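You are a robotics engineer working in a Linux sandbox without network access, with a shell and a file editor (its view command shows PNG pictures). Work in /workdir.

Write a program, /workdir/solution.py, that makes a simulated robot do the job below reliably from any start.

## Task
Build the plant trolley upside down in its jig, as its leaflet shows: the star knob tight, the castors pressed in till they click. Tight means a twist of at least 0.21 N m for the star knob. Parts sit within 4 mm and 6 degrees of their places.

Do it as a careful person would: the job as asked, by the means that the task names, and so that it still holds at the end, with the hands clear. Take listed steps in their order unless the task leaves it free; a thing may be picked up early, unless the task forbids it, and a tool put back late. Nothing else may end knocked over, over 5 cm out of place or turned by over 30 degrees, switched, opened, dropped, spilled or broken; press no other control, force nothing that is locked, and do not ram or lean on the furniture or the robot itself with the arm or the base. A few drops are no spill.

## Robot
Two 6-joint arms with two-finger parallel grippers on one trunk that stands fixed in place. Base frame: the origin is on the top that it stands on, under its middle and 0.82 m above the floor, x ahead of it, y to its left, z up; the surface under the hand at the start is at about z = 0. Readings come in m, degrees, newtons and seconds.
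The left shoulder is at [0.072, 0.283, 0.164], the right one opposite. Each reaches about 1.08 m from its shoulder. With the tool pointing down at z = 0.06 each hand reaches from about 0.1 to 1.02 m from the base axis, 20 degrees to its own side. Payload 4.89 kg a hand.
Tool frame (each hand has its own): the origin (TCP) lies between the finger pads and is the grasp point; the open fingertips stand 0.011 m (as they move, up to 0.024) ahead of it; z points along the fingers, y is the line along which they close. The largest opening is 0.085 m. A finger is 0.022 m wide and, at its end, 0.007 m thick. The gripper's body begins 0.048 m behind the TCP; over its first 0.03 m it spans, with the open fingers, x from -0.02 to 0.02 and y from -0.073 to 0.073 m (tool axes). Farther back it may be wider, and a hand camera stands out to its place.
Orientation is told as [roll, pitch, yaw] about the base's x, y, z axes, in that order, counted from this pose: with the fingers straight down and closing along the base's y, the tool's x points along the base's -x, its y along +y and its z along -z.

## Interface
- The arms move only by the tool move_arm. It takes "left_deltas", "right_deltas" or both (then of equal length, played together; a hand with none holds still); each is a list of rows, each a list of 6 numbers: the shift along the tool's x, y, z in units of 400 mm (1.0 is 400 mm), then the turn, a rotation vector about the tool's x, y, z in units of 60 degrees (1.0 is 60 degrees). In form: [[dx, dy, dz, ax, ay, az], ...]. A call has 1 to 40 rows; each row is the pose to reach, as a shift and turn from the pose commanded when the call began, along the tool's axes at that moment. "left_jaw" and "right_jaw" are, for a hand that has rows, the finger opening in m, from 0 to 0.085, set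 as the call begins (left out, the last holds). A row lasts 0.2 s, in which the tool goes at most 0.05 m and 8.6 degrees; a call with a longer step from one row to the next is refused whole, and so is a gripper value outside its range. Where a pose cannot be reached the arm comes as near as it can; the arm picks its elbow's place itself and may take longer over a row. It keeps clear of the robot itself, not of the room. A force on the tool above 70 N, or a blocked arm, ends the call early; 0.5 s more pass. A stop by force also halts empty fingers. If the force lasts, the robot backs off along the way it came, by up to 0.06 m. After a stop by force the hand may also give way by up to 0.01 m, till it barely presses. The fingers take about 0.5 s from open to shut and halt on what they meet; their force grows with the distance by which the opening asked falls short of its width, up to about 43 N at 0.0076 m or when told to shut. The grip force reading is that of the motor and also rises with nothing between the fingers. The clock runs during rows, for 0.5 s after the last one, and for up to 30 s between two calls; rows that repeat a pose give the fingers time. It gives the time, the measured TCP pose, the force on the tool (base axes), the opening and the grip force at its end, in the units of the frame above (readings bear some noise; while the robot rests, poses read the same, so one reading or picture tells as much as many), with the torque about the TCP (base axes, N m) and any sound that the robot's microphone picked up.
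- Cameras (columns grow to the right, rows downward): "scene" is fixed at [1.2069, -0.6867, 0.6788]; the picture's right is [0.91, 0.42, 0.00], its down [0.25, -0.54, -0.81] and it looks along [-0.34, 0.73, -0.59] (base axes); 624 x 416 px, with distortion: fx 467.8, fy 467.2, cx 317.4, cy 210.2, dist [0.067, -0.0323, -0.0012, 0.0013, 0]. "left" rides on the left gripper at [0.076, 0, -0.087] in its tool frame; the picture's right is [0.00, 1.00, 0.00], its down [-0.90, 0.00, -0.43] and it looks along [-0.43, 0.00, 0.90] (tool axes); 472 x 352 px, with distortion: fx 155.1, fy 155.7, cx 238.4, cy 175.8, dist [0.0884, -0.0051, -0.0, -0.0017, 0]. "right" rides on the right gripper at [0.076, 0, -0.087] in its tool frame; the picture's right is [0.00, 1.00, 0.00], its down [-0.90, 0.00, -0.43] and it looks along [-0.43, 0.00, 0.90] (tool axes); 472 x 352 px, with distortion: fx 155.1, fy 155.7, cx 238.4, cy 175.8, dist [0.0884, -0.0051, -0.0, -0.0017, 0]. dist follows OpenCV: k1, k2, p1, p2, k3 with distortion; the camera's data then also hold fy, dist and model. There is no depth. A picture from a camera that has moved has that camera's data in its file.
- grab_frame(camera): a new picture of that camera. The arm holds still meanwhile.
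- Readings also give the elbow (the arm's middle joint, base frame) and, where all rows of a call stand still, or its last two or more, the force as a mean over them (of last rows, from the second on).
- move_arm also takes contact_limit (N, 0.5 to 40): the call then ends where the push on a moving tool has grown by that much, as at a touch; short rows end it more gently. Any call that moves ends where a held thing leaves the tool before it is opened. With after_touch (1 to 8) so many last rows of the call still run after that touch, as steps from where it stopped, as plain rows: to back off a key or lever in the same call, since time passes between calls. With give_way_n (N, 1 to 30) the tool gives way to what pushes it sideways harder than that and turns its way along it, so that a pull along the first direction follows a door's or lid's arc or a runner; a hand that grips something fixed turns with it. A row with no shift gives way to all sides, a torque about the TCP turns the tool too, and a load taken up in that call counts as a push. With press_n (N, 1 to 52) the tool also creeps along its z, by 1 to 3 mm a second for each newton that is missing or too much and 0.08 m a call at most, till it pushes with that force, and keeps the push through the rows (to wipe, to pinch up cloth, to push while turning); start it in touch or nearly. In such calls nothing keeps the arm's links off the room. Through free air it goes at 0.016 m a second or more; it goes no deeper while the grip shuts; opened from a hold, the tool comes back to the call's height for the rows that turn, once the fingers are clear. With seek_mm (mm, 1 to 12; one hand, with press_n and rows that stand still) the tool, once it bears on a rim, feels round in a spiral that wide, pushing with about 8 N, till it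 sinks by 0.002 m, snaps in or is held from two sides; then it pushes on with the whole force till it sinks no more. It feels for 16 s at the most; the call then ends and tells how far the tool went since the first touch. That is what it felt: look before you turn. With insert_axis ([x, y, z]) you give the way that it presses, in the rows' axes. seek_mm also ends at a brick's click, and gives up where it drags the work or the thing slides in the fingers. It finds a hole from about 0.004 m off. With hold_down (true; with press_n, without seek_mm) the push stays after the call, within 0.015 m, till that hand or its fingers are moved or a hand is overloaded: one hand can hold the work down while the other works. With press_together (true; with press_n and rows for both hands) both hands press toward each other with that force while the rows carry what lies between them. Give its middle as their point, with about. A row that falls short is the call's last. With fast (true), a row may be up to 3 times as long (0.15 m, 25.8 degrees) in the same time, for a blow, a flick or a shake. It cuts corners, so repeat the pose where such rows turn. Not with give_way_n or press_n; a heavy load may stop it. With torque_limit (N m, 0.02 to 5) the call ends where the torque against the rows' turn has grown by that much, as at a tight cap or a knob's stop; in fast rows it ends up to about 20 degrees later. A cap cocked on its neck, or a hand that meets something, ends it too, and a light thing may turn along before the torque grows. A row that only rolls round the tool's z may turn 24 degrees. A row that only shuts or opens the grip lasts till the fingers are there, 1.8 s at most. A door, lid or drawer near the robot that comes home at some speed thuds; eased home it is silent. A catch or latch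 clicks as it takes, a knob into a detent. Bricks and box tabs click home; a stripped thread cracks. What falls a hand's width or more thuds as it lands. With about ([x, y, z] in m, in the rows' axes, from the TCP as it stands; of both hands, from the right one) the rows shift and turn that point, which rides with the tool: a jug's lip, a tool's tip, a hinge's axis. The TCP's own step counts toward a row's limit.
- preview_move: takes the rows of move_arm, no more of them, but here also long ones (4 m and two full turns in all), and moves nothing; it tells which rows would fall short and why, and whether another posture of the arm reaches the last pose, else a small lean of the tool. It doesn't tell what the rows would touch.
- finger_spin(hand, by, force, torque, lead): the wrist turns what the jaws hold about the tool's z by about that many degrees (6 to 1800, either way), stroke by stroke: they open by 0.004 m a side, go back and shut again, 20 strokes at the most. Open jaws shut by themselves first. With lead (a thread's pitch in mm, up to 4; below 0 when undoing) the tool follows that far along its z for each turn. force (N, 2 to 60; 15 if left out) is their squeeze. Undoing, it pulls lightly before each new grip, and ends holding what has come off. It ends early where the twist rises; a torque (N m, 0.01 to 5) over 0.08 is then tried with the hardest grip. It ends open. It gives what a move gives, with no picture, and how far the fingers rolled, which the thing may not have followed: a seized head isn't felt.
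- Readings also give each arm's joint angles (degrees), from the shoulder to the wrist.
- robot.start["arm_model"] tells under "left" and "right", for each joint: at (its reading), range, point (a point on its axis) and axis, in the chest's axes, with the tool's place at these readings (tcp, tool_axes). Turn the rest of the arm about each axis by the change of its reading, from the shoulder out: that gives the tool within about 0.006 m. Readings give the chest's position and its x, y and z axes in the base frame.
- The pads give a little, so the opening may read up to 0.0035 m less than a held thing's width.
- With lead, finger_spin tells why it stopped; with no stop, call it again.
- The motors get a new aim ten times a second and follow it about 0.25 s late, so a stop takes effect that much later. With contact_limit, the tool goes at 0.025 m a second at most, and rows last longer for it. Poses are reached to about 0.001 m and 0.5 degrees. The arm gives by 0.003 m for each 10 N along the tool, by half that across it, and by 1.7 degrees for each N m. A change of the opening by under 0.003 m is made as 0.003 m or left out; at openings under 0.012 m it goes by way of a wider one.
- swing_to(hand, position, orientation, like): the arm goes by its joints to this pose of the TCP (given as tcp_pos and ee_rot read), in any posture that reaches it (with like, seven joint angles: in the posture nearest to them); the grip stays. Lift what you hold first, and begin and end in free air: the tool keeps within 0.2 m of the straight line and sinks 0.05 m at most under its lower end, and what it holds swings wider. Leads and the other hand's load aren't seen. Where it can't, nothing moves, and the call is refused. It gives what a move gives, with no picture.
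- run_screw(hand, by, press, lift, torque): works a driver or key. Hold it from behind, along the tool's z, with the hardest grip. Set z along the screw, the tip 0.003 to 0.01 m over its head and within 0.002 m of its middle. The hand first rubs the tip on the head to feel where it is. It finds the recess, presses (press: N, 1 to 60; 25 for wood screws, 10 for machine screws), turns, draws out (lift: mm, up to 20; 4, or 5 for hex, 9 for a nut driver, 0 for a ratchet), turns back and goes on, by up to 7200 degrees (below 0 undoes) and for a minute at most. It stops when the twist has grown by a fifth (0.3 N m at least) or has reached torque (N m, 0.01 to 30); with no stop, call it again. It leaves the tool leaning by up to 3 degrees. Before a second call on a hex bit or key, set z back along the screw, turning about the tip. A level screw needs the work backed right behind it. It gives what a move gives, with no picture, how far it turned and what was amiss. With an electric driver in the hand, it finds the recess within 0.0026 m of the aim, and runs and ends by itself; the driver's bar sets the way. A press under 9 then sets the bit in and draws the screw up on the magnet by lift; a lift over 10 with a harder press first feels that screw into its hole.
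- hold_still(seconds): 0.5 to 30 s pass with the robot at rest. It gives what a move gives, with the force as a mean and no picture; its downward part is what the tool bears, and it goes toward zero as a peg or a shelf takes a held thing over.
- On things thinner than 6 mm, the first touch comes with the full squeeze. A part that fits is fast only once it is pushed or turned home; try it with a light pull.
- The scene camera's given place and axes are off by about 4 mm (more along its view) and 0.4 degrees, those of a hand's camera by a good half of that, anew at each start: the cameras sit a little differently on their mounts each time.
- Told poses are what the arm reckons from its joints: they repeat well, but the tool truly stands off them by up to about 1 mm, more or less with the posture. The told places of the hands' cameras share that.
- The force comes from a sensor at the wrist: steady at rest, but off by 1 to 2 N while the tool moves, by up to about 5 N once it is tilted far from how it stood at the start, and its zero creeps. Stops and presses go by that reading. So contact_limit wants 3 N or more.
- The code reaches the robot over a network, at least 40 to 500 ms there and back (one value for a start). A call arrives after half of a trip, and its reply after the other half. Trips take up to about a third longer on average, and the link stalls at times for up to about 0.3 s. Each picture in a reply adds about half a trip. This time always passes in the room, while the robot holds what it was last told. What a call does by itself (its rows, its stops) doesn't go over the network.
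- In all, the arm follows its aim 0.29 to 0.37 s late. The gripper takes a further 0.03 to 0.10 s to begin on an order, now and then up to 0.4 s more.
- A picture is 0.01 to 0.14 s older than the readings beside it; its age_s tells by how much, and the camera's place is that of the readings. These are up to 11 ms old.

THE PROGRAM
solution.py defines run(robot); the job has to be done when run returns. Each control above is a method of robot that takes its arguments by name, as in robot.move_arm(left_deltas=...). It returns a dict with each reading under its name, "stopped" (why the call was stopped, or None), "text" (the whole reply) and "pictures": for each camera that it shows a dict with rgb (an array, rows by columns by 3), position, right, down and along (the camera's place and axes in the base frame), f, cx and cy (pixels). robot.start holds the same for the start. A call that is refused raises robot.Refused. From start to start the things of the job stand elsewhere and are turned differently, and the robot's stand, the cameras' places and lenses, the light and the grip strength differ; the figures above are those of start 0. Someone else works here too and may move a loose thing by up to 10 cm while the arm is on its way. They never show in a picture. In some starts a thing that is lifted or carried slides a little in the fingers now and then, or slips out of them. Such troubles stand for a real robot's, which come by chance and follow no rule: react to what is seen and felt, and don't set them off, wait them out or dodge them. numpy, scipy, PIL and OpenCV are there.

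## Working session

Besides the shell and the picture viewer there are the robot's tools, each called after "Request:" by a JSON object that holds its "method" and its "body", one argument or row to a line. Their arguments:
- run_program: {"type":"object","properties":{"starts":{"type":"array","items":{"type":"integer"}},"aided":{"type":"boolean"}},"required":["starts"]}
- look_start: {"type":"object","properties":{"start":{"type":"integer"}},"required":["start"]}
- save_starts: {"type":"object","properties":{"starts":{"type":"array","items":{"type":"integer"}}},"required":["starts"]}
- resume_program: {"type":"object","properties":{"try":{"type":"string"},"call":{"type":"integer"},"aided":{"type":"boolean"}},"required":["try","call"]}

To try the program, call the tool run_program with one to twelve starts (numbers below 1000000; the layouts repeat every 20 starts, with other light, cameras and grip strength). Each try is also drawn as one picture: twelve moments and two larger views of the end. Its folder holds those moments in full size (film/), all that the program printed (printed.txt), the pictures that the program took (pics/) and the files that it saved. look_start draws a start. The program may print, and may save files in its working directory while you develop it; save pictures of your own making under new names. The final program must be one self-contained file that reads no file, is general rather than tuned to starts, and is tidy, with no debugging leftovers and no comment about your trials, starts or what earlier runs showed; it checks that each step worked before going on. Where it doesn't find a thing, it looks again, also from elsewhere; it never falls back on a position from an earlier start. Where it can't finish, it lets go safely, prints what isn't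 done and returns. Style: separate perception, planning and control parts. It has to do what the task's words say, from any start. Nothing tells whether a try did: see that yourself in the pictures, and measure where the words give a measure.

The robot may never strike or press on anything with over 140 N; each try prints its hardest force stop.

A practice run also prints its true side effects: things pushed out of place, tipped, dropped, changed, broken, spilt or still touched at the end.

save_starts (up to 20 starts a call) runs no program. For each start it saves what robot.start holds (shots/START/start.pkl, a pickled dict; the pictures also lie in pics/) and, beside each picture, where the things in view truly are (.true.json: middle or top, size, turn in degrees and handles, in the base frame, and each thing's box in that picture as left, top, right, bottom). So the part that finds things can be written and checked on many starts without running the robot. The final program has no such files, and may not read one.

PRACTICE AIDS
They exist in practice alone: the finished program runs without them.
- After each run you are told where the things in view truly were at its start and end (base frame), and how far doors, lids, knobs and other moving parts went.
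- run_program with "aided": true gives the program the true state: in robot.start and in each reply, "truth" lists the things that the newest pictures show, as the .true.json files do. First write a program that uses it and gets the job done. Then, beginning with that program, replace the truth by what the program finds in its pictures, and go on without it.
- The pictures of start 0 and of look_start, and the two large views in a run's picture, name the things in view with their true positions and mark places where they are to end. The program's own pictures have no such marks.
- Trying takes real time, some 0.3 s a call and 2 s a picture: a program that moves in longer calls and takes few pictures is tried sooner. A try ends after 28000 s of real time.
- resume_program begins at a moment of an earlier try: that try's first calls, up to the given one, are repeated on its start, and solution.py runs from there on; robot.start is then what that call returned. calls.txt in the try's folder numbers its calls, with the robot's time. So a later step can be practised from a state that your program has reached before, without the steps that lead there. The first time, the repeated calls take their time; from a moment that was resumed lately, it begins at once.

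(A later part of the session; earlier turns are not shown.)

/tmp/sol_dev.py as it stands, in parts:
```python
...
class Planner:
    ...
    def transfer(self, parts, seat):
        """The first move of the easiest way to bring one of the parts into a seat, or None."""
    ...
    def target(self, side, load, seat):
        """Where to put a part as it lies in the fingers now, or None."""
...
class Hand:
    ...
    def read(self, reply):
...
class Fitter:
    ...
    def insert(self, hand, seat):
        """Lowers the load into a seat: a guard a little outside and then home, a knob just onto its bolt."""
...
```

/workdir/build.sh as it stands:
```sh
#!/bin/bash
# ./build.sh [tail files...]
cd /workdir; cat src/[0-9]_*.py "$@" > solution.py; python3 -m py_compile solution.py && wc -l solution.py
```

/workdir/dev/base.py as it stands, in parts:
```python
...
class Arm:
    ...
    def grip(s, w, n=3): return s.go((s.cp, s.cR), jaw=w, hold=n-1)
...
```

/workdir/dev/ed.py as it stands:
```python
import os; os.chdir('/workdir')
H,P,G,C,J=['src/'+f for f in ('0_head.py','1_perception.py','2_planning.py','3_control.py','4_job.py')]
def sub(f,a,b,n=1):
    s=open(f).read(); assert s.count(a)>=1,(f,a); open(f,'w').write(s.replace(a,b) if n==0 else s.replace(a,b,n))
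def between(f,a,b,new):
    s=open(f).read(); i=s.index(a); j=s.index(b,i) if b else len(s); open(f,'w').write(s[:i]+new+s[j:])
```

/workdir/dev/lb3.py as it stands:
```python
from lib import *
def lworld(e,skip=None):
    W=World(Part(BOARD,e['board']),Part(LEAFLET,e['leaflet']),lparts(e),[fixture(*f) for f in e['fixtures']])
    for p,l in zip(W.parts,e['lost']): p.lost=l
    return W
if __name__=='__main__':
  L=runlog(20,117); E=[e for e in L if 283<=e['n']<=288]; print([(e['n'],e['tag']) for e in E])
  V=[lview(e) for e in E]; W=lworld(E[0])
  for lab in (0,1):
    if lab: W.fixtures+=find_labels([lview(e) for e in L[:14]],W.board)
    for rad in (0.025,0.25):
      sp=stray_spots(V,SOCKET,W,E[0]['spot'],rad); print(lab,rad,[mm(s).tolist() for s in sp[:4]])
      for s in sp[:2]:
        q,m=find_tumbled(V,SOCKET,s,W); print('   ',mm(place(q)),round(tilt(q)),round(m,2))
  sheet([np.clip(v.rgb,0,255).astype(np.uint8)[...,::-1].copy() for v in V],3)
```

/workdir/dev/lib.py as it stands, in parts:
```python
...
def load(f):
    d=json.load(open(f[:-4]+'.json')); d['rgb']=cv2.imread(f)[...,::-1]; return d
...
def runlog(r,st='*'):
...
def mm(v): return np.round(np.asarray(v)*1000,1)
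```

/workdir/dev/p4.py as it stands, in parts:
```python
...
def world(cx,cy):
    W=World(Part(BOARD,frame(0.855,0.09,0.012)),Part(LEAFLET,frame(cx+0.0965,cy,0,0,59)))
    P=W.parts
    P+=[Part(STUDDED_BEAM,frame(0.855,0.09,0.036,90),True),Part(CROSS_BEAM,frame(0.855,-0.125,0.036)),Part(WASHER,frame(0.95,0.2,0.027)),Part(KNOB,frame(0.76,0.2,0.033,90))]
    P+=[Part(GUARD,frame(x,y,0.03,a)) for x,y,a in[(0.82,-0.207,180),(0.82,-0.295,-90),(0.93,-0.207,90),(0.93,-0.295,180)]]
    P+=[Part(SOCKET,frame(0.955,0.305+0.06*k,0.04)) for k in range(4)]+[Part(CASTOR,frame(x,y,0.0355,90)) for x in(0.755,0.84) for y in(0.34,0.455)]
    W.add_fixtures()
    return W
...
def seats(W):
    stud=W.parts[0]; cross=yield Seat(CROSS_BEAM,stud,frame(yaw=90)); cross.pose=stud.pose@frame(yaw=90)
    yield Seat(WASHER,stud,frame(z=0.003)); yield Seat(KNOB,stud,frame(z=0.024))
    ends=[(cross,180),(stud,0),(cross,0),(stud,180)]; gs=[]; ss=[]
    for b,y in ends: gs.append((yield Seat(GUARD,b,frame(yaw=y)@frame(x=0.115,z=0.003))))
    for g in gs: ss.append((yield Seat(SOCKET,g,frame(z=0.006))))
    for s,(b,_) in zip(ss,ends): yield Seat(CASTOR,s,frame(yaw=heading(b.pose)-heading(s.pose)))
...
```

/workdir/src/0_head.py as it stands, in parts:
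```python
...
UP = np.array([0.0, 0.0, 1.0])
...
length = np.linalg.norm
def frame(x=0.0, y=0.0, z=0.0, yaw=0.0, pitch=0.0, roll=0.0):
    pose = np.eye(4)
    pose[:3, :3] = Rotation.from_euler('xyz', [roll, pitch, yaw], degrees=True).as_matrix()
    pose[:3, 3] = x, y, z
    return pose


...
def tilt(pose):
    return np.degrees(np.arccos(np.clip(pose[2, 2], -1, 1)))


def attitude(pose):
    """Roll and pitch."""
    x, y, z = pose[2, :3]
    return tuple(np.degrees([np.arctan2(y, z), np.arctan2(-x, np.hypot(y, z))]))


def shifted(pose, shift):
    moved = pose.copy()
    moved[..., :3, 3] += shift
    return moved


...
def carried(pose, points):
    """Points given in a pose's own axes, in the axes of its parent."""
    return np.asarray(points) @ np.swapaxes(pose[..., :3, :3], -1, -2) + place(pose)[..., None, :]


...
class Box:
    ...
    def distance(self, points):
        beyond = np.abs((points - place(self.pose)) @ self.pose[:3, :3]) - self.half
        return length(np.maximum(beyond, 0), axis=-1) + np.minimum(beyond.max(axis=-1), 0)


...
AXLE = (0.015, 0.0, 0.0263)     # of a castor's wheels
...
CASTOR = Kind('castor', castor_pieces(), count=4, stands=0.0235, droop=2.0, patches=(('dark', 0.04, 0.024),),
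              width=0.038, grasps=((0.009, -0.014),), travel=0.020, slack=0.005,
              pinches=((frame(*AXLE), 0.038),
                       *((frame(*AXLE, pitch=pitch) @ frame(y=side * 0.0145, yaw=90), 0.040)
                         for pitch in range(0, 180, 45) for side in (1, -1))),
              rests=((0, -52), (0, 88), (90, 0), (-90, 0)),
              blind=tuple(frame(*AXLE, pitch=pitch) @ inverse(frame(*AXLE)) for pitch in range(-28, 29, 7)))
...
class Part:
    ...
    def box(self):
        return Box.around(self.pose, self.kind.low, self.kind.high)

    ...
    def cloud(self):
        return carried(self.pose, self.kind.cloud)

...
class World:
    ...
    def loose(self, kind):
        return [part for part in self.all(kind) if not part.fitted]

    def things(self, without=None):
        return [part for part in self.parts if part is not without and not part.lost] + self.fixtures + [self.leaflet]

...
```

```bash
cd /workdir; sed -n '494,500p;516,522p;537,543p' runs/027_start141/trace.txt | cut -c1-260; echo; grep -h -A12 "stop .* tilt 52" runs/0{19,2}*/log.txt | grep -E "stop .* tilt 52|searched castor" | cut -c1-200 | head -70
```

```text
494 1233.7 move_arm {'left_deltas': 2} [0.7499, -0.0239, 0.1393] [0.1, -8.0, -90.0] F [-1.3, -0.1, 0.1] T [0.02, -0.18, 0.03] w 0.038 j7 -68.6 
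495 grab_frame {'camera': 'left'}
496 1235.5 move_arm {'left_deltas': 4} [0.7488, 0.0065, 0.0767] [0.1, -8.0, -90.0] F [-1.1, -0.4, 0.4] T [0.07, -0.17, 0.04] w 0.038 j7 -70.7 
497 1237.3 move_arm {'left_deltas': 10, 'contact_limit': 5.0} [0.749, 0.0062, 0.0656] [0.1, -8.0, -90.0] F [-1.2, -0.1, 1.2] T [0.07, -0.18, 0.02] w 0.038 j7 -70.7 
498 1239.1 move_arm {'left_deltas': 2, 'left_jaw': 0.052} [0.749, 0.0062, 0.0656] [0.1, -8.0, -90.0] F [-1.3, -0.3, 0.6] T [0.05, -0.17, 0.02] w 0.0528 j7 -70.7 
499 1240.4 move_arm {'left_deltas': 3} [0.7492, 0.0062, 0.1088] [0.1, -8.0, -90.0] F [-1.5, -0.6, 0.7] T [0.09, -0.22, 0.03] w 0.0528 j7 -70.7 
500 1244.2 move_arm {'left_deltas': 15} [0.7591, 0.4816, 0.2031] [0.2, 0.1, 0.0] F [-0.8, -0.6, -0.1] T [0.07, -0.12, 0.01] w 0.0528 j7 -16.0 
516 1303.2 move_arm {'right_deltas': 9} [0.7752, -0.208, 0.1076] [-0.1, 52.7, 90.0] F [0.5, -0.1, -1.1] T [-0.1, 0.03, -0.03] w 0.038 j7 -59.0 
517 grab_frame {'camera': 'right'}
518 1308.7 move_arm {'right_deltas': 5} [0.7753, -0.2888, 0.0741] [0.5, 52.9, 90.5] F [0.3, -0.2, -0.6] T [-0.04, 0.0, -0.02] w 0.038 j7 -66.9 
519 1310.5 move_arm {'right_deltas': 9, 'contact_limit': 5.0} [0.7762, -0.2891, 0.0605] [0.6, 53.0, 90.6] F [-0.3, -0.5, 0.8] T [-0.05, 0.01, 0.05] w 0.038 j7 -67.0 
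520 1311.9 move_arm {'right_deltas': 2, 'right_jaw': 0.052} [0.7761, -0.2891, 0.0605] [0.6, 53.0, 90.6] F [0.2, -0.4, 0.0] T [-0.04, 0.0, 0.03] w 0.0516 j7 -67.0 
521 1313.2 move_arm {'right_deltas': 3} [0.7757, -0.2892, 0.105] [0.6, 52.9, 90.6] F [-0.1, -0.6, -0.7] T [-0.06, -0.03, 0.04] w 0.0516 j7 -67.0 
522 1316.0 move_arm {'right_deltas': 10, 'right_jaw': 0.085} [0.7825, -0.3072, 0.1182] [-0.2, 0.0, 109.9] F [0.1, -0.4, -0.2] T [0.06, 0.03, 0.0] w 0.0852 j7 -111.6 
537 1366.2 move_arm {'right_deltas': 6} [0.7749, -0.2167, 0.108] [-0.4, 38.2, 89.8] F [-0.2, -0.4, -0.3] T [0.04, -0.02, 0.03] w 0.038 j7 -69.2 
538 grab_frame {'camera': 'right'}
539 1371.4 move_arm {'right_deltas': 5} [0.7746, -0.2914, 0.0755] [-0.4, 38.0, 89.7] F [0.2, 0.7, -0.4] T [-0.11, 0.01, 0.0] w 0.038 j7 -75.9 
540 1372.9 move_arm {'right_deltas': 9, 'contact_limit': 5.0} [0.7749, -0.2919, 0.0667] [-0.4, 38.1, 89.7] F [-0.1, -1.1, 1.8] T [0.14, -0.01, 0.07] w 0.038 j7 -75.9 
541 1374.3 move_arm {'right_deltas': 2, 'right_jaw': 0.052} [0.7749, -0.2919, 0.0666] [-0.4, 38.1, 89.8] F [-0.1, -0.8, 0.8] T [0.13, 0.0, 0.07] w 0.0528 j7 -75.9 
542 1375.7 move_arm {'right_deltas': 3} [0.7744, -0.2915, 0.112] [-0.4, 38.0, 89.7] F [-0.1, -0.4, -0.3] T [-0.02, -0.02, 0.02] w 0.0528 j7 -75.9 
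543 1378.1 move_arm {'right_deltas': 8, 'right_jaw': 0.085} [0.7823, -0.3077, 0.1225] [0.1, 0.0, 110.2] F [0.7, -0.1, 0.0] T [0.03, 0.12, -0.03] w 0.0852 j7 -111.9 

[594 1476] == plan castor left [795.6 395.4  22.9] yaw 9 tilt 77 cost 24.5 pinch 40 lean 20 -> stop [747.9 235.5  25.9] yaw 150 tilt 52 15s
[615 1541] searched castor True [735.2 222.9  33. ] yaw -6 tilt 122 true-est [-0.3  0.1 -1.4] dyaw 0 dtilt -4 [([0.753, 0.221, 0.036], -6.0, 118)]
[626 1590] searched castor True [742.5 204.4  31.6] yaw -5 tilt 119 true-est [-0.3 -0.5 -0.9] dyaw -1 dtilt -1 [([0.76, 0.202, 0.036], -6.0, 118)]
[525 1283] == plan castor left [895.5 291.   25.4] yaw -143 tilt 102 cost 15.6 pinch 38 lean 4 -> stop [749.8 211.6  25.9] yaw 90 tilt 52 17s
[534 1325] searched castor True [896.2 291.4  27. ] yaw -151 tilt 106 true-est [-0.9 -0.7 -0.1] dyaw 0 dtilt 12 [([0.881, 0.283, 0.036], -151.0, 118)]
[534 1325] == plan castor left [896.2 291.4  27. ] yaw -151 tilt 106 cost 23.8 pinch 38 lean 1 -> stop [749.8 211.6  25.9] yaw 90 tilt 52 16s
[543 1367] searched castor True [896.3 291.1  26.9] yaw -154 tilt 106 true-est [-0.9 -0.5 -0. ] dyaw 3 dtilt 12 [([0.881, 0.283, 0.036], -151.0, 118)]
[543 1367] == plan castor left [896.3 291.1  26.9] yaw -154 tilt 106 cost 31.9 pinch 38 lean 1 -> stop [749.8 211.6  25.9] yaw 90 tilt 52 15s
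[552 1408] searched castor True [896.8 291.5  30.7] yaw -152 tilt 117 true-est [-0.2 -0.1 -0.5] dyaw 1 dtilt 1 [([0.881, 0.283, 0.036], -151.0, 118)]
[563 1440] searched castor True [907.7 305.2  20.7] yaw 120 tilt 90 true-est [-0.9 -0.1 -0.6] dyaw 2 dtilt 0 [([0.894, 0.301, 0.033], 122.0, 90)]
[584 1503] == plan castor left [763.9   8.6  20.4] yaw 78 tilt 88 cost 15.0 pinch 38 lean 10 -> stop [749.8 207.2  25.9] yaw -90 tilt 52 17s
[595 1551] searched castor True [763.6   8.8  20.4] yaw 72 tilt 87 true-est [-0.2  0.2 -1.2] dyaw 21 dtilt 3 [([0.751, 0.011, 0.033], 93.0, 90)]
[606 1601] searched castor True [765.8   8.4  22.6] yaw 113 tilt 95 true-est [-0.5  0.4 -1.5] dyaw -20 dtilt -5 [([0.751, 0.011, 0.033], 93.0, 90)]
[606 1601] == plan castor right [765.8   8.4  22.6] yaw 113 tilt 95 cost 24.2 pinch 38 lean 13 -> stop [ 800.  -288.4   25.9] yaw 90 tilt 52 19s
[614 1644] searched castor True [764.    8.5  20.5] yaw 82 tilt 89 true-est [-0.1  0.3 -0.8] dyaw 11 dtilt 1 [([0.751, 0.011, 0.033], 93.0, 90)]
[625 1675] searched castor True [757.1   8.7  27. ] yaw -179 tilt 106 true-est [-0.8 -0.3 -0. ] dyaw -3 dtilt 12 [([0.74, 0.009, 0.036], 178.0, 118)]
[625 1675] == plan castor right [757.1   8.7  27. ] yaw -179 tilt 106 cost 14.5 pinch 38 lean 2 -> stop [749.8 207.2  25.9] yaw -90 tilt 52 17s
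[647 1745] searched castor True [750.  212.1  30.6] yaw 98 tilt 117 true-est [-0.1  0.4 -0.5] dyaw -2 dtilt 1 [([0.748, 0.23, 0.036], 96.0, 118)]
[647 1745] == plan castor left [750.  212.1  30.6] yaw 98 tilt 117 cost 16.9 pinch 38 lean 12 -> stop [749.8 211.6  25.9] yaw 90 tilt 52 17s
[484 1185] == plan castor left [693.3 282.2  19. ] yaw -115 tilt 87 cost 15.6 pinch 38 lean 28 -> stop [749.9  13.6  25.9] yaw 90 tilt 52 18s
[506 1256] searched castor True [749.4   7.8  29.7] yaw -81 tilt 114 true-est [ 0.9 -0.5 -0.5] dyaw -3 dtilt 4 [([0.752, -0.01, 0.036], -84.0, 118)]
[506 1256] == plan castor right [749.4   7.8  29.7] yaw -81 tilt 114 cost 16.7 pinch 38 lean 9 -> stop [ 775.1 -286.4   25.9] yaw 90 tilt 52 16s
[527 1324] searched castor True [ 776.2 -277.1   22.9] yaw -80 tilt 96 true-est [-0.  -0.5 -0.8] dyaw -5 dtilt -6 [([0.776, -0.292, 0.034], -85.0, 90)]
[527 1324] == plan castor right [ 776.2 -277.1   22.9] yaw -80 tilt 96 cost 14.7 pinch 38 lean 6 -> stop [ 775.1 -286.4   25.9] yaw 90 tilt 52 17s
[561 1421] searched castor True [ 779.7 -447.2   16.1] yaw 77 tilt 52 true-est [ 0.6 -0.7 -0.8] dyaw -2 dtilt -1 [([0.785, -0.43, 0.013], 75.0, 51)]
```

```bash
cd /workdir/dev; cat > /tmp/rest.py <<'EOF'
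import sys; sys.path.insert(0,'/workdir/dev')
from lb3 import *
k=CASTOR
for p in (-180,-150,-118,-100,-90,-88,-70,-52,-30,0,30,46,48,50,52,70,88,118,150):
    P=frame(pitch=p); out=[]
    low=carried(P,k.cloud)[:,2].min()
    for i,pc in enumerate(k.pieces):
        c=carried(P,pc.cloud); z=c[:,2].min()
        if z<low+0.001: out.append((i,pc.stuff,mm(c[c[:,2]<z+0.0005][:,0].min()),mm(c[c[:,2]<z+0.0005][:,0].max())))
    print(p,'origin h',mm(-low),'axle x',mm(carried(P,[AXLE])[0][0]),out)
RUNS=[x for x in eval(open('/workdir/dev/runs.txt').read()) if x[0]>=19]
seen=[]
for r,st in RUNS:
    L=runlog(r,st)
    for e in L:
        if e['tag']=='pick' and e['part'] is not None:
            n,pose,f=e['parts'][e['part']]
            if n=='castor' and tilt(pose)>20:
                c=Part(CASTOR,pose).middle
                t=min([t for t in e['truth'] if t['name']=='twin castor'],key=lambda t:length(np.array(t['centre'])-c),default=None)
                z=pose[2,:3]
                print(r,st,e['n'],'up in own axes',z.round(2),'pitch %.0f'%np.degrees(np.arctan2(-z[0],z[2])),'true tilt',t and t['tilt'],t and t['centre'])
EOF
python3 /tmp/rest.py 2>&1 | sed 's/np.float64//g'
```

```text
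-180 origin h 46.3 axle x -15.0 [(5, 'tyre', (-18.9), (-11.1)), (8, 'tyre', (-18.9), (-11.1))]
-150 origin h 35.2 axle x -26.1 [(5, 'tyre', (-28.8), (-24.8)), (8, 'tyre', (-28.8), (-24.8))]
-118 origin h 19.0 axle x -30.3 [(0, 'dark', (-17.7), (-17.6)), (5, 'tyre', (-32.3), (-28.3)), (8, 'tyre', (-32.3), (-28.3))]
-100 origin h 12.6 axle x -28.5 [(0, 'dark', (-22.7), (-22.7))]
-90 origin h 8.5 axle x -26.3 [(0, 'dark', (-24.5), (-1.5)), (3, 'steel', (-1.5), (-0.0))]
-88 origin h 8.4 axle x -25.8 [(0, 'dark', (-1.8), (-1.8)), (3, 'steel', (-1.8), (-0.3))]
-70 origin h 9.5 axle x -19.6 [(4, 'steel', (15.7), (15.8))]
-52 origin h 13.9 axle x -11.5 [(4, 'steel', (12.0), (14.9))]
-30 origin h 18.3 axle x -0.2 [(4, 'steel', (8.3), (9.0))]
0 origin h 20.0 axle x 15.0 [(4, 'steel', (-2.0), (2.0))]
30 origin h 18.3 axle x 26.1 [(4, 'steel', (-9.0), (-8.3))]
46 origin h 15.3 axle x 29.3 [(4, 'steel', (-13.4), (-10.4))]
48 origin h 14.9 axle x 29.6 [(4, 'steel', (-13.9), (-11.0))]
50 origin h 14.5 axle x 29.8 [(4, 'steel', (-14.4), (-11.5)), (5, 'tyre', (28.0), (32.0)), (8, 'tyre', (28.0), (32.0))]
52 origin h 15.6 axle x 30.0 [(5, 'tyre', (27.5), (31.4)), (8, 'tyre', (27.5), (31.4))]
70 origin h 25.1 axle x 29.8 [(5, 'tyre', (29.0), (32.9)), (8, 'tyre', (29.0), (32.9))]
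88 origin h 34.1 axle x 26.8 [(5, 'tyre', (23.6), (27.5)), (8, 'tyre', (23.6), (27.5))]
118 origin h 45.5 axle x 16.2 [(5, 'tyre', (14.3), (18.2)), (8, 'tyre', (14.3), (18.2))]
150 origin h 50.2 axle x 0.2 [(5, 'tyre', (-1.1), (2.8)), (8, 'tyre', (-1.1), (2.8))]
19 111 623 up in own axes [-1.    0.03  0.1 ] pitch 85 true tilt 82 [0.835, 0.494, 0.032]
19 112 596 up in own axes [ 0.71 -0.67  0.22] pitch -72 true tilt 76 [0.8, 0.409, 0.036]
19 113 549 up in own axes [ 0.98  0.18 -0.04] pitch -92 true tilt 90 [0.734, 0.284, 0.033]
19 113 570 up in own axes [0.01 1.   0.01] pitch -39 true tilt 90 [0.75, -0.017, 0.031]
19 113 592 up in own axes [0.01 1.   0.03] pitch -18 true tilt 90 [0.75, -0.29, 0.031]
19 116 507 up in own axes [-0.7  -0.04  0.71] pitch 45 true tilt 51 [0.906, 0.103, 0.049]
19 116 621 up in own axes [-0.74 -0.    0.67] pitch 48 true tilt 51 [0.77, 0.292, 0.025]
21 123 427 up in own axes [-0.81 -0.01  0.59] pitch 54 true tilt 51 [0.856, 0.042, 0.049]
22 127 507 up in own axes [ 0.98 -0.01 -0.2 ] pitch -102 true tilt 118 [0.857, 0.293, 0.036]
22 127 527 up in own axes [ 0.98  0.03 -0.21] pitch -102 true tilt 118 [0.881, 0.283, 0.036]
22 127 536 up in own axes [ 0.96  0.   -0.28] pitch -106 true tilt 118 [0.881, 0.283, 0.036]
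22 127 545 up in own axes [ 0.96 -0.01 -0.28] pitch -106 true tilt 118 [0.881, 0.283, 0.036]
22 127 565 up in own axes [ 0.97 -0.23  0.  ] pitch -90 true tilt 90 [0.894, 0.301, 0.033]
22 127 587 up in own axes [ 0.99 -0.17  0.04] pitch -88 true tilt 90 [0.751, 0.011, 0.033]
22 127 598 up in own axes [ 0.99 -0.16  0.06] pitch -87 true tilt 90 [0.751, 0.011, 0.033]
22 127 608 up in own axes [ 0.97 -0.21 -0.08] pitch -95 true tilt 90 [0.751, 0.011, 0.033]
22 127 627 up in own axes [ 0.96  0.02 -0.28] pitch -106 true tilt 118 [0.74, 0.009, 0.036]
22 127 649 up in own axes [ 0.89  0.01 -0.45] pitch -117 true tilt 118 [0.748, 0.23, 0.036]
22 130 738 up in own axes [-0.8   0.02  0.6 ] pitch 53 true tilt 51 [0.859, 0.029, 0.049]
22 130 759 up in own axes [-0.77 -0.    0.64] pitch 51 true tilt 51 [0.75, -0.291, 0.025]
23 137 372 up in own axes [-0.74 -0.01  0.67] pitch 48 true tilt 51 [0.759, 0.212, 0.025]
27 141 368 up in own axes [-0.   -1.    0.01] pitch 4 true tilt 90 [0.803, 0.361, 0.031]
27 141 385 up in own axes [-0.02 -1.   -0.01] pitch 118 true tilt 90 [0.802, 0.38, 0.031]
27 141 412 up in own axes [-0.69  0.03  0.72] pitch 44 true tilt 46 [0.703, 0.012, 0.024]
27 141 486 up in own axes [ 0.99 -0.16  0.06] pitch -87 true tilt 94 [0.705, 0.279, 0.034]
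27 141 509 up in own axes [ 0.91  0.04 -0.41] pitch -114 true tilt 118 [0.752, -0.01, 0.036]
27 141 530 up in own axes [ 0.99  0.02 -0.1 ] pitch -96 true tilt 90 [0.776, -0.292, 0.034]
27 141 564 up in own axes [-0.79  0.03  0.62] pitch 52 true tilt 51 [0.785, -0.43, 0.013]
```

```bash
cd /workdir/dev; cat p12.py; echo ------; cat reg.py | head -50; echo -----; cat tail_drop.py
```

```text
from p4 import *
import warnings; warnings.simplefilter('ignore')
st=pickle.load(open('/workdir/shots/0/start.pkl','rb'))
for cx,cy,yaw in eval(sys.argv[1]):
    W=world(cx,cy); W.leaflet.pose=frame(cx,cy,0,yaw)@frame(x=0.0965,pitch=59); pl=Planner(st,W); gen=seats(W); seat=next(gen); out=[]
    try:
        while True:
            parts=W.loose(seat.kind); res=None
            for k in range(5):
                t=pl.transfer(parts,seat)
                if t is None: out.append(seat.kind.name[:6]+' NOPLAN'); raise StopIteration
                g=t.target.pose; li=pl.margins(t.side,np.array([t.pick,g@t.grip.pose]),0.05,t.part)[2]*1e3
                if li.min()<15 or not t.target.final: out.append('%s%s %s %.0f/%.0f c%.0f'%(seat.kind.name[:6],'' if t.target.final else '(stop)',t.side[0],*li,t.cost))
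                t.part.pose=g; parts=[t.part]
                if t.target.final: t.part.fitted=True; break
            seat=gen.send(t.part)
    except StopIteration: pass
    print(cx,cy,yaw,'; '.join(out),flush=True)
------
from lib import *
import collections
RUNS=eval(open('/workdir/dev/runs.txt').read())
def truth_of(e,k,q):
    ts=[t for t in e['truth'] if t['name']==NAMES[k.name]]; c=carried(q,[k.middle])[0]
    t=min(ts,key=lambda t:length(np.array(t['centre'])-c),default=None)
    return None if t is None or length(np.array(t['centre'])[:2]-c[:2])>0.012 else np.array(t['centre'])-c
acc=collections.defaultdict(list); low=[]
for r,st in RUNS:
    rows=[]
    for e in runlog(r,st):
        if e['tag'] not in('pick','put','finish'): continue
        P=lparts(e); v=lview(e)
        if e['load']:
            p=P[e['load'][0]]; p.pose=e['tool']@e['load'][1]
            pivot=frame(*place(e['tool']@frame(z=0.015)))@shifted(e['tool'],-place(e['tool']))
            q,m=fit([v],p.kind,p.pose,(0.001,0.002,0.0003,0.2,0.5,0.3),pivot,(5.,4.,3.,2.,1.5)); rows.append(('held '+p.kind.name,e,m,truth_of(e,p.kind,q)))
            if not e['seat']: continue
            tag='seat '; p=P[e['seat'][0]]
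        else: p=P[e['part']]; tag=e['tag']+' '
        w=v.among([o for o in P if o is not p and p.box.distance(place(o.pose))<0.15])
        q,m=fit([w],p.kind,sweep(w,p.kind,p.pose,0.005,range(0,72,8) if p.kind is KNOB else (0,)),LEVEL_SPREAD); rows.append((tag+p.kind.name,e,m,truth_of(e,p.kind,q)))
    off={s:np.median([d for _,e,m,d in rows if d is not None and e['side']==s] or [np.zeros(3)],axis=0) for s in SIDES}
    print(r,st,{s:mm(o) for s,o in off.items()})
    for n,e,m,d in rows:
        if d is None: continue
        err=length((d-off[e['side']])[:2])*1000; acc[n].append((m,err))
        if m<0.55 or err>2.2: low.append('%s/%s:%d %s %.2f %.1f'%(r,st,e['n'],n,m,err))
for n,a in sorted(acc.items()):
    a=np.array(a); print('%-20s n %2d match min %.2f mean %.2f  err mean %.2f max %.1f'%(n,len(a),a[:,0].min(),a[:,0].mean(),a[:,1].mean(),a[:,1].max()))
print('; '.join(low))
-----

RNG = np.random.default_rng(); DROPS = dict(n=0, seat=0)
PDROP = {'cross beam': 0.5, 'washer': 0.6, 'star knob': 0.6, 'end guard': 0.12, 'socket': 0.3, 'castor': 0.25}
@wrap(Fitter, 'install')
def _(old, self, seat):
    DROPS['seat'] = 0; return old(self, seat)
@wrap(Fitter, 'carry')
def _(old, self, hand, seat):
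    hand.dropping = DROPS['seat'] < 1 and RNG.random() < PDROP[seat.kind.name]
    return old(self, hand, seat)
@wrap(Hand, 'travel')
def _(old, self, poses, jaw=None):
    if self.load and getattr(self, 'dropping', False):
        self.dropping = False; k = int(RNG.integers(0, len(poses) + 1)); DROPS['seat'] += 1
        if k: old(self, poses[:k], jaw)
        say('INJECT drop', self.load.part.kind.name, pstr(self.pose @ self.load.hold), loud=True)
        self.robot.move_arm(**{self.side + '_deltas': [[0] * 6] * 2, self.side + '_jaw': self.load.width + 0.008})
        self.command([self.aim] * 3, 0.0)
    return old(self, poses, jaw)
```

```bash
cd /workdir/dev; cat p4.py | head -50; ls p*.py | xargs grep -l "CASTOR"
```

```text
from lib import *
import time
def world(cx,cy):
    W=World(Part(BOARD,frame(0.855,0.09,0.012)),Part(LEAFLET,frame(cx+0.0965,cy,0,0,59)))
    P=W.parts
    P+=[Part(STUDDED_BEAM,frame(0.855,0.09,0.036,90),True),Part(CROSS_BEAM,frame(0.855,-0.125,0.036)),Part(WASHER,frame(0.95,0.2,0.027)),Part(KNOB,frame(0.76,0.2,0.033,90))]
    P+=[Part(GUARD,frame(x,y,0.03,a)) for x,y,a in[(0.82,-0.207,180),(0.82,-0.295,-90),(0.93,-0.207,90),(0.93,-0.295,180)]]
    P+=[Part(SOCKET,frame(0.955,0.305+0.06*k,0.04)) for k in range(4)]+[Part(CASTOR,frame(x,y,0.0355,90)) for x in(0.755,0.84) for y in(0.34,0.455)]
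    W.add_fixtures()
    return W
def desc(pl,side,T,part,w):
    m=pl.margins(side,T[None],w+FINGER_PLAY,part); z=T[:3,2]
    return '%s ln%3.0f az%5.0f cam%5.0f|re%4.0f ro%4.0f li%4.0f h%4.1f'%(np.round(place(T),3),np.degrees(np.arccos(-z[2])),np.degrees(np.arctan2(z[1],z[0])),heading(T),m[0][0]*1e3,m[1][0],m[2][0]*1e3,m[3][0]*1e3)
def seats(W):
    stud=W.parts[0]; cross=yield Seat(CROSS_BEAM,stud,frame(yaw=90)); cross.pose=stud.pose@frame(yaw=90)
    yield Seat(WASHER,stud,frame(z=0.003)); yield Seat(KNOB,stud,frame(z=0.024))
    ends=[(cross,180),(stud,0),(cross,0),(stud,180)]; gs=[]; ss=[]
    for b,y in ends: gs.append((yield Seat(GUARD,b,frame(yaw=y)@frame(x=0.115,z=0.003))))
    for g in gs: ss.append((yield Seat(SOCKET,g,frame(z=0.006))))
    for s,(b,_) in zip(ss,ends): yield Seat(CASTOR,s,frame(yaw=heading(b.pose)-heading(s.pose)))
def inst(pl,seat,parts=None,show=True):
    parts=parts or pl.world.loose(seat.kind)
    for k in range(6):
        t0=time.time(); t=pl.transfer(parts,seat)
        if t is None: print(seat.kind.name,'NO PLAN %.1fs'%(time.time()-t0)); return None
        g=t.target.pose
        if show: print(seat.kind.name[:6] if t.target.final else '  stop',t.side[0],'w%.0f'%(t.grip.width*1e3),'c%.1f'%t.grip.cost,desc(pl,t.side,t.pick,t.part,t.grip.width),'->',desc(pl,t.side,g@t.grip.pose,t.part,t.grip.width),'tilt %.0f'%tilt(g),'%.1f %.1fs'%(t.cost,time.time()-t0))
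        t.part.pose=g; parts=[t.part]
        if t.target.final: t.part.fitted=True; return t.part
    print('LOOP')
if __name__=='__main__':
  st=pickle.load(open('/workdir/shots/0/start.pkl','rb'))
  for cx,cy in [(0.593,0.137),(0.58,0.046)][:int(sys.argv[1])]:
    W=world(cx,cy); pl=Planner(st,W); gen=seats(W); seat=next(gen)
    try:
        while True: seat=gen.send(inst(pl,seat))
    except StopIteration: pass
p1.py
p10.py
p11.py
p4.py
p7.py
p8.py
p9.py
```

```bash
cd /workdir/dev; cat > p13.py <<'EOF'
from p4 import *
import warnings; warnings.simplefilter('ignore')
st=pickle.load(open('/workdir/shots/0/start.pkl','rb'))
CASTOR.rests=eval(sys.argv[1]); N=int(sys.argv[2])
def built(n):
    W=world(0.585,0.09); gen=seats(W); seat=next(gen); k=0
    while True:
        if seat.kind is CASTOR:
            if k==n: return W,seat
            k+=1
        p=W.loose(seat.kind)[0]; p.pose=seat.pose; p.fitted=True; seat=gen.send(p)
rng=np.random.default_rng(1)
for i in range(N):
    n=i%4; W,seat=built(n); pl=Planner(st,W); part=W.loose(CASTOR)[0]
    roll,pitch=[(0,-90),(0,-118),(90,0),(0,50),(0,-90)][i%5]
    while True:
        x,y,yaw=rng.uniform(0.72,0.98),rng.uniform(-0.05,0.45),rng.uniform(0,360)
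        l=Part(CASTOR,frame(x,y,0,yaw,pitch,roll)); part.pose=shifted(l.pose,(0.012-l.cloud[:,2].min())*UP)
        if min(t.box.distance(part.cloud).min() for t in W.things(part))>0.004: break
    out=[]; t0=time.time()
    for k in range(6):
        t=pl.transfer([part],seat)
        if t is None: out.append('NOPLAN'); break
        part.pose=t.target.pose
        out.append('%s %s%.0f ln%.0f c%.0f -> %s'%(t.side[0],'P' if t.grip.plain else 'p',t.grip.width*1e3,180-tilt(t.pick),t.cost,'seat' if t.target.final else 'socket' if t.target.base is not W.board else str(np.round(attitude(part.pose)).astype(int).tolist())))
        if t.target.final: break
    print(i,'seat',n,(roll,pitch),'%.2f %.2f %.0f'%(x,y,yaw),' | '.join(out),'%.0fs'%(time.time()-t0),flush=True)
EOF
(python3 p13.py "((0,50),(0,-90),(90,0),(-90,0))" 12 > /tmp/a.txt 2>&1 &); sleep 4; timeout 560 python3 p13.py "((0,50),(0,-118),(90,0),(-90,0))" 12 > /tmp/b.txt 2>&1; cat /tmp/a.txt; echo; cat /tmp/b.txt
```

```text
0 seat 0 (0, -90) 0.94 0.15 198 l p38 ln15 c24 -> [0, -90] | l P38 ln33 c12 -> seat 13s
1 seat 1 (0, -118) 0.79 0.19 353 l p38 ln30 c19 -> [0, -90] | l P38 ln33 c12 -> seat 14s
2 seat 2 (90, 0) 0.79 0.03 349 r p40 ln60 c19 -> socket | l P38 ln0 c0 -> seat 13s
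3 seat 3 (0, 50) 0.92 0.26 330 l p38 ln10 c14 -> [0, 50] | r P38 ln12 c6 -> seat 12s
4 seat 0 (0, -90) 0.73 0.21 165 l p38 ln0 c17 -> [0, -90] | l P38 ln33 c12 -> seat 13s
5 seat 1 (0, -90) 0.74 0.27 307 l p40 ln0 c18 -> [0, -90] | l P38 ln33 c12 -> seat 13s
6 seat 2 (0, -118) 0.77 -0.01 308 l p38 ln30 c23 -> [0, -90] | l P38 ln33 c16 -> socket | l P38 ln0 c0 -> seat 14s
7 seat 3 (90, 0) 0.79 -0.05 232 r p40 ln0 c23 -> [90, 0] | l p40 ln60 c18 -> socket | r P38 ln4 c2 -> seat 22s
8 seat 0 (0, 50) 0.91 0.37 101 l P38 ln30 c17 -> socket | l P38 ln25 c5 -> seat 1s
9 seat 1 (0, -90) 0.97 0.03 174 NOPLAN 14s
10 seat 2 (0, -90) 0.95 0.16 212 l p40 ln15 c24 -> [0, -90] | r P38 ln33 c19 -> socket | l P38 ln0 c0 -> seat 14s
11 seat 3 (0, -118) 0.73 0.29 331 l p38 ln30 c19 -> [0, -90] | l P38 ln33 c12 -> seat 15s

0 seat 0 (0, -90) 0.94 0.15 198 l p38 ln15 c24 -> [0, -90] | l P38 ln33 c12 -> seat 15s
1 seat 1 (0, -118) 0.79 0.19 353 NOPLAN 11s
2 seat 2 (90, 0) 0.79 0.03 349 r p40 ln60 c19 -> socket | l P38 ln0 c0 -> seat 11s
3 seat 3 (0, 50) 0.92 0.26 330 l p38 ln10 c14 -> [0, 50] | r P38 ln12 c6 -> seat 10s
4 seat 0 (0, -90) 0.73 0.21 165 l p38 ln0 c17 -> [0, -90] | l P38 ln33 c12 -> seat 14s
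5 seat 1 (0, -90) 0.74 0.27 307 l p40 ln0 c18 -> [0, -90] | l P38 ln33 c12 -> seat 14s
6 seat 2 (0, -118) 0.77 -0.01 308 NOPLAN 11s
7 seat 3 (90, 0) 0.79 -0.05 232 r p40 ln0 c23 -> [90, 0] | l p40 ln60 c18 -> socket | r P38 ln4 c2 -> seat 21s
8 seat 0 (0, 50) 0.91 0.37 101 l P38 ln30 c17 -> socket | l P38 ln25 c5 -> seat 1s
9 seat 1 (0, -90) 0.97 0.03 174 NOPLAN 17s
10 seat 2 (0, -90) 0.95 0.16 212 l p40 ln15 c24 -> [0, -90] | r P38 ln33 c19 -> socket | l P38 ln0 c0 -> seat 16s
11 seat 3 (0, -118) 0.73 0.29 331 l p40 ln60 c39 -> [90, 0] | l p40 ln60 c18 -> socket | r P38 ln4 c2 -> seat 23s
```

```bash
cd /workdir; python3 - <<'EOF'
import sys; sys.path.insert(0,'/workdir/dev')
from ed import *
sub(H,"rests=((0, -52), (0, 88), (90, 0), (-90, 0)),","rests=((0, 50), (0, -90), (90, 0), (-90, 0)),")
s=open('dev/tail_drop.py').read().replace("{'cross beam': 0.5, 'washer': 0.6, 'star knob': 0.6, 'end guard': 0.12, 'socket': 0.3, 'castor': 0.25}","{'cross beam': 0.0, 'washer': 0.0, 'star knob': 0.0, 'end guard': 0.0, 'socket': 0.0, 'castor': 0.5}")
open('dev/tail_dropc.py','w').write(s)
EOF
./build.sh dev/tail.py dev/tail_dropc.py
```

```text
2166 solution.py
```

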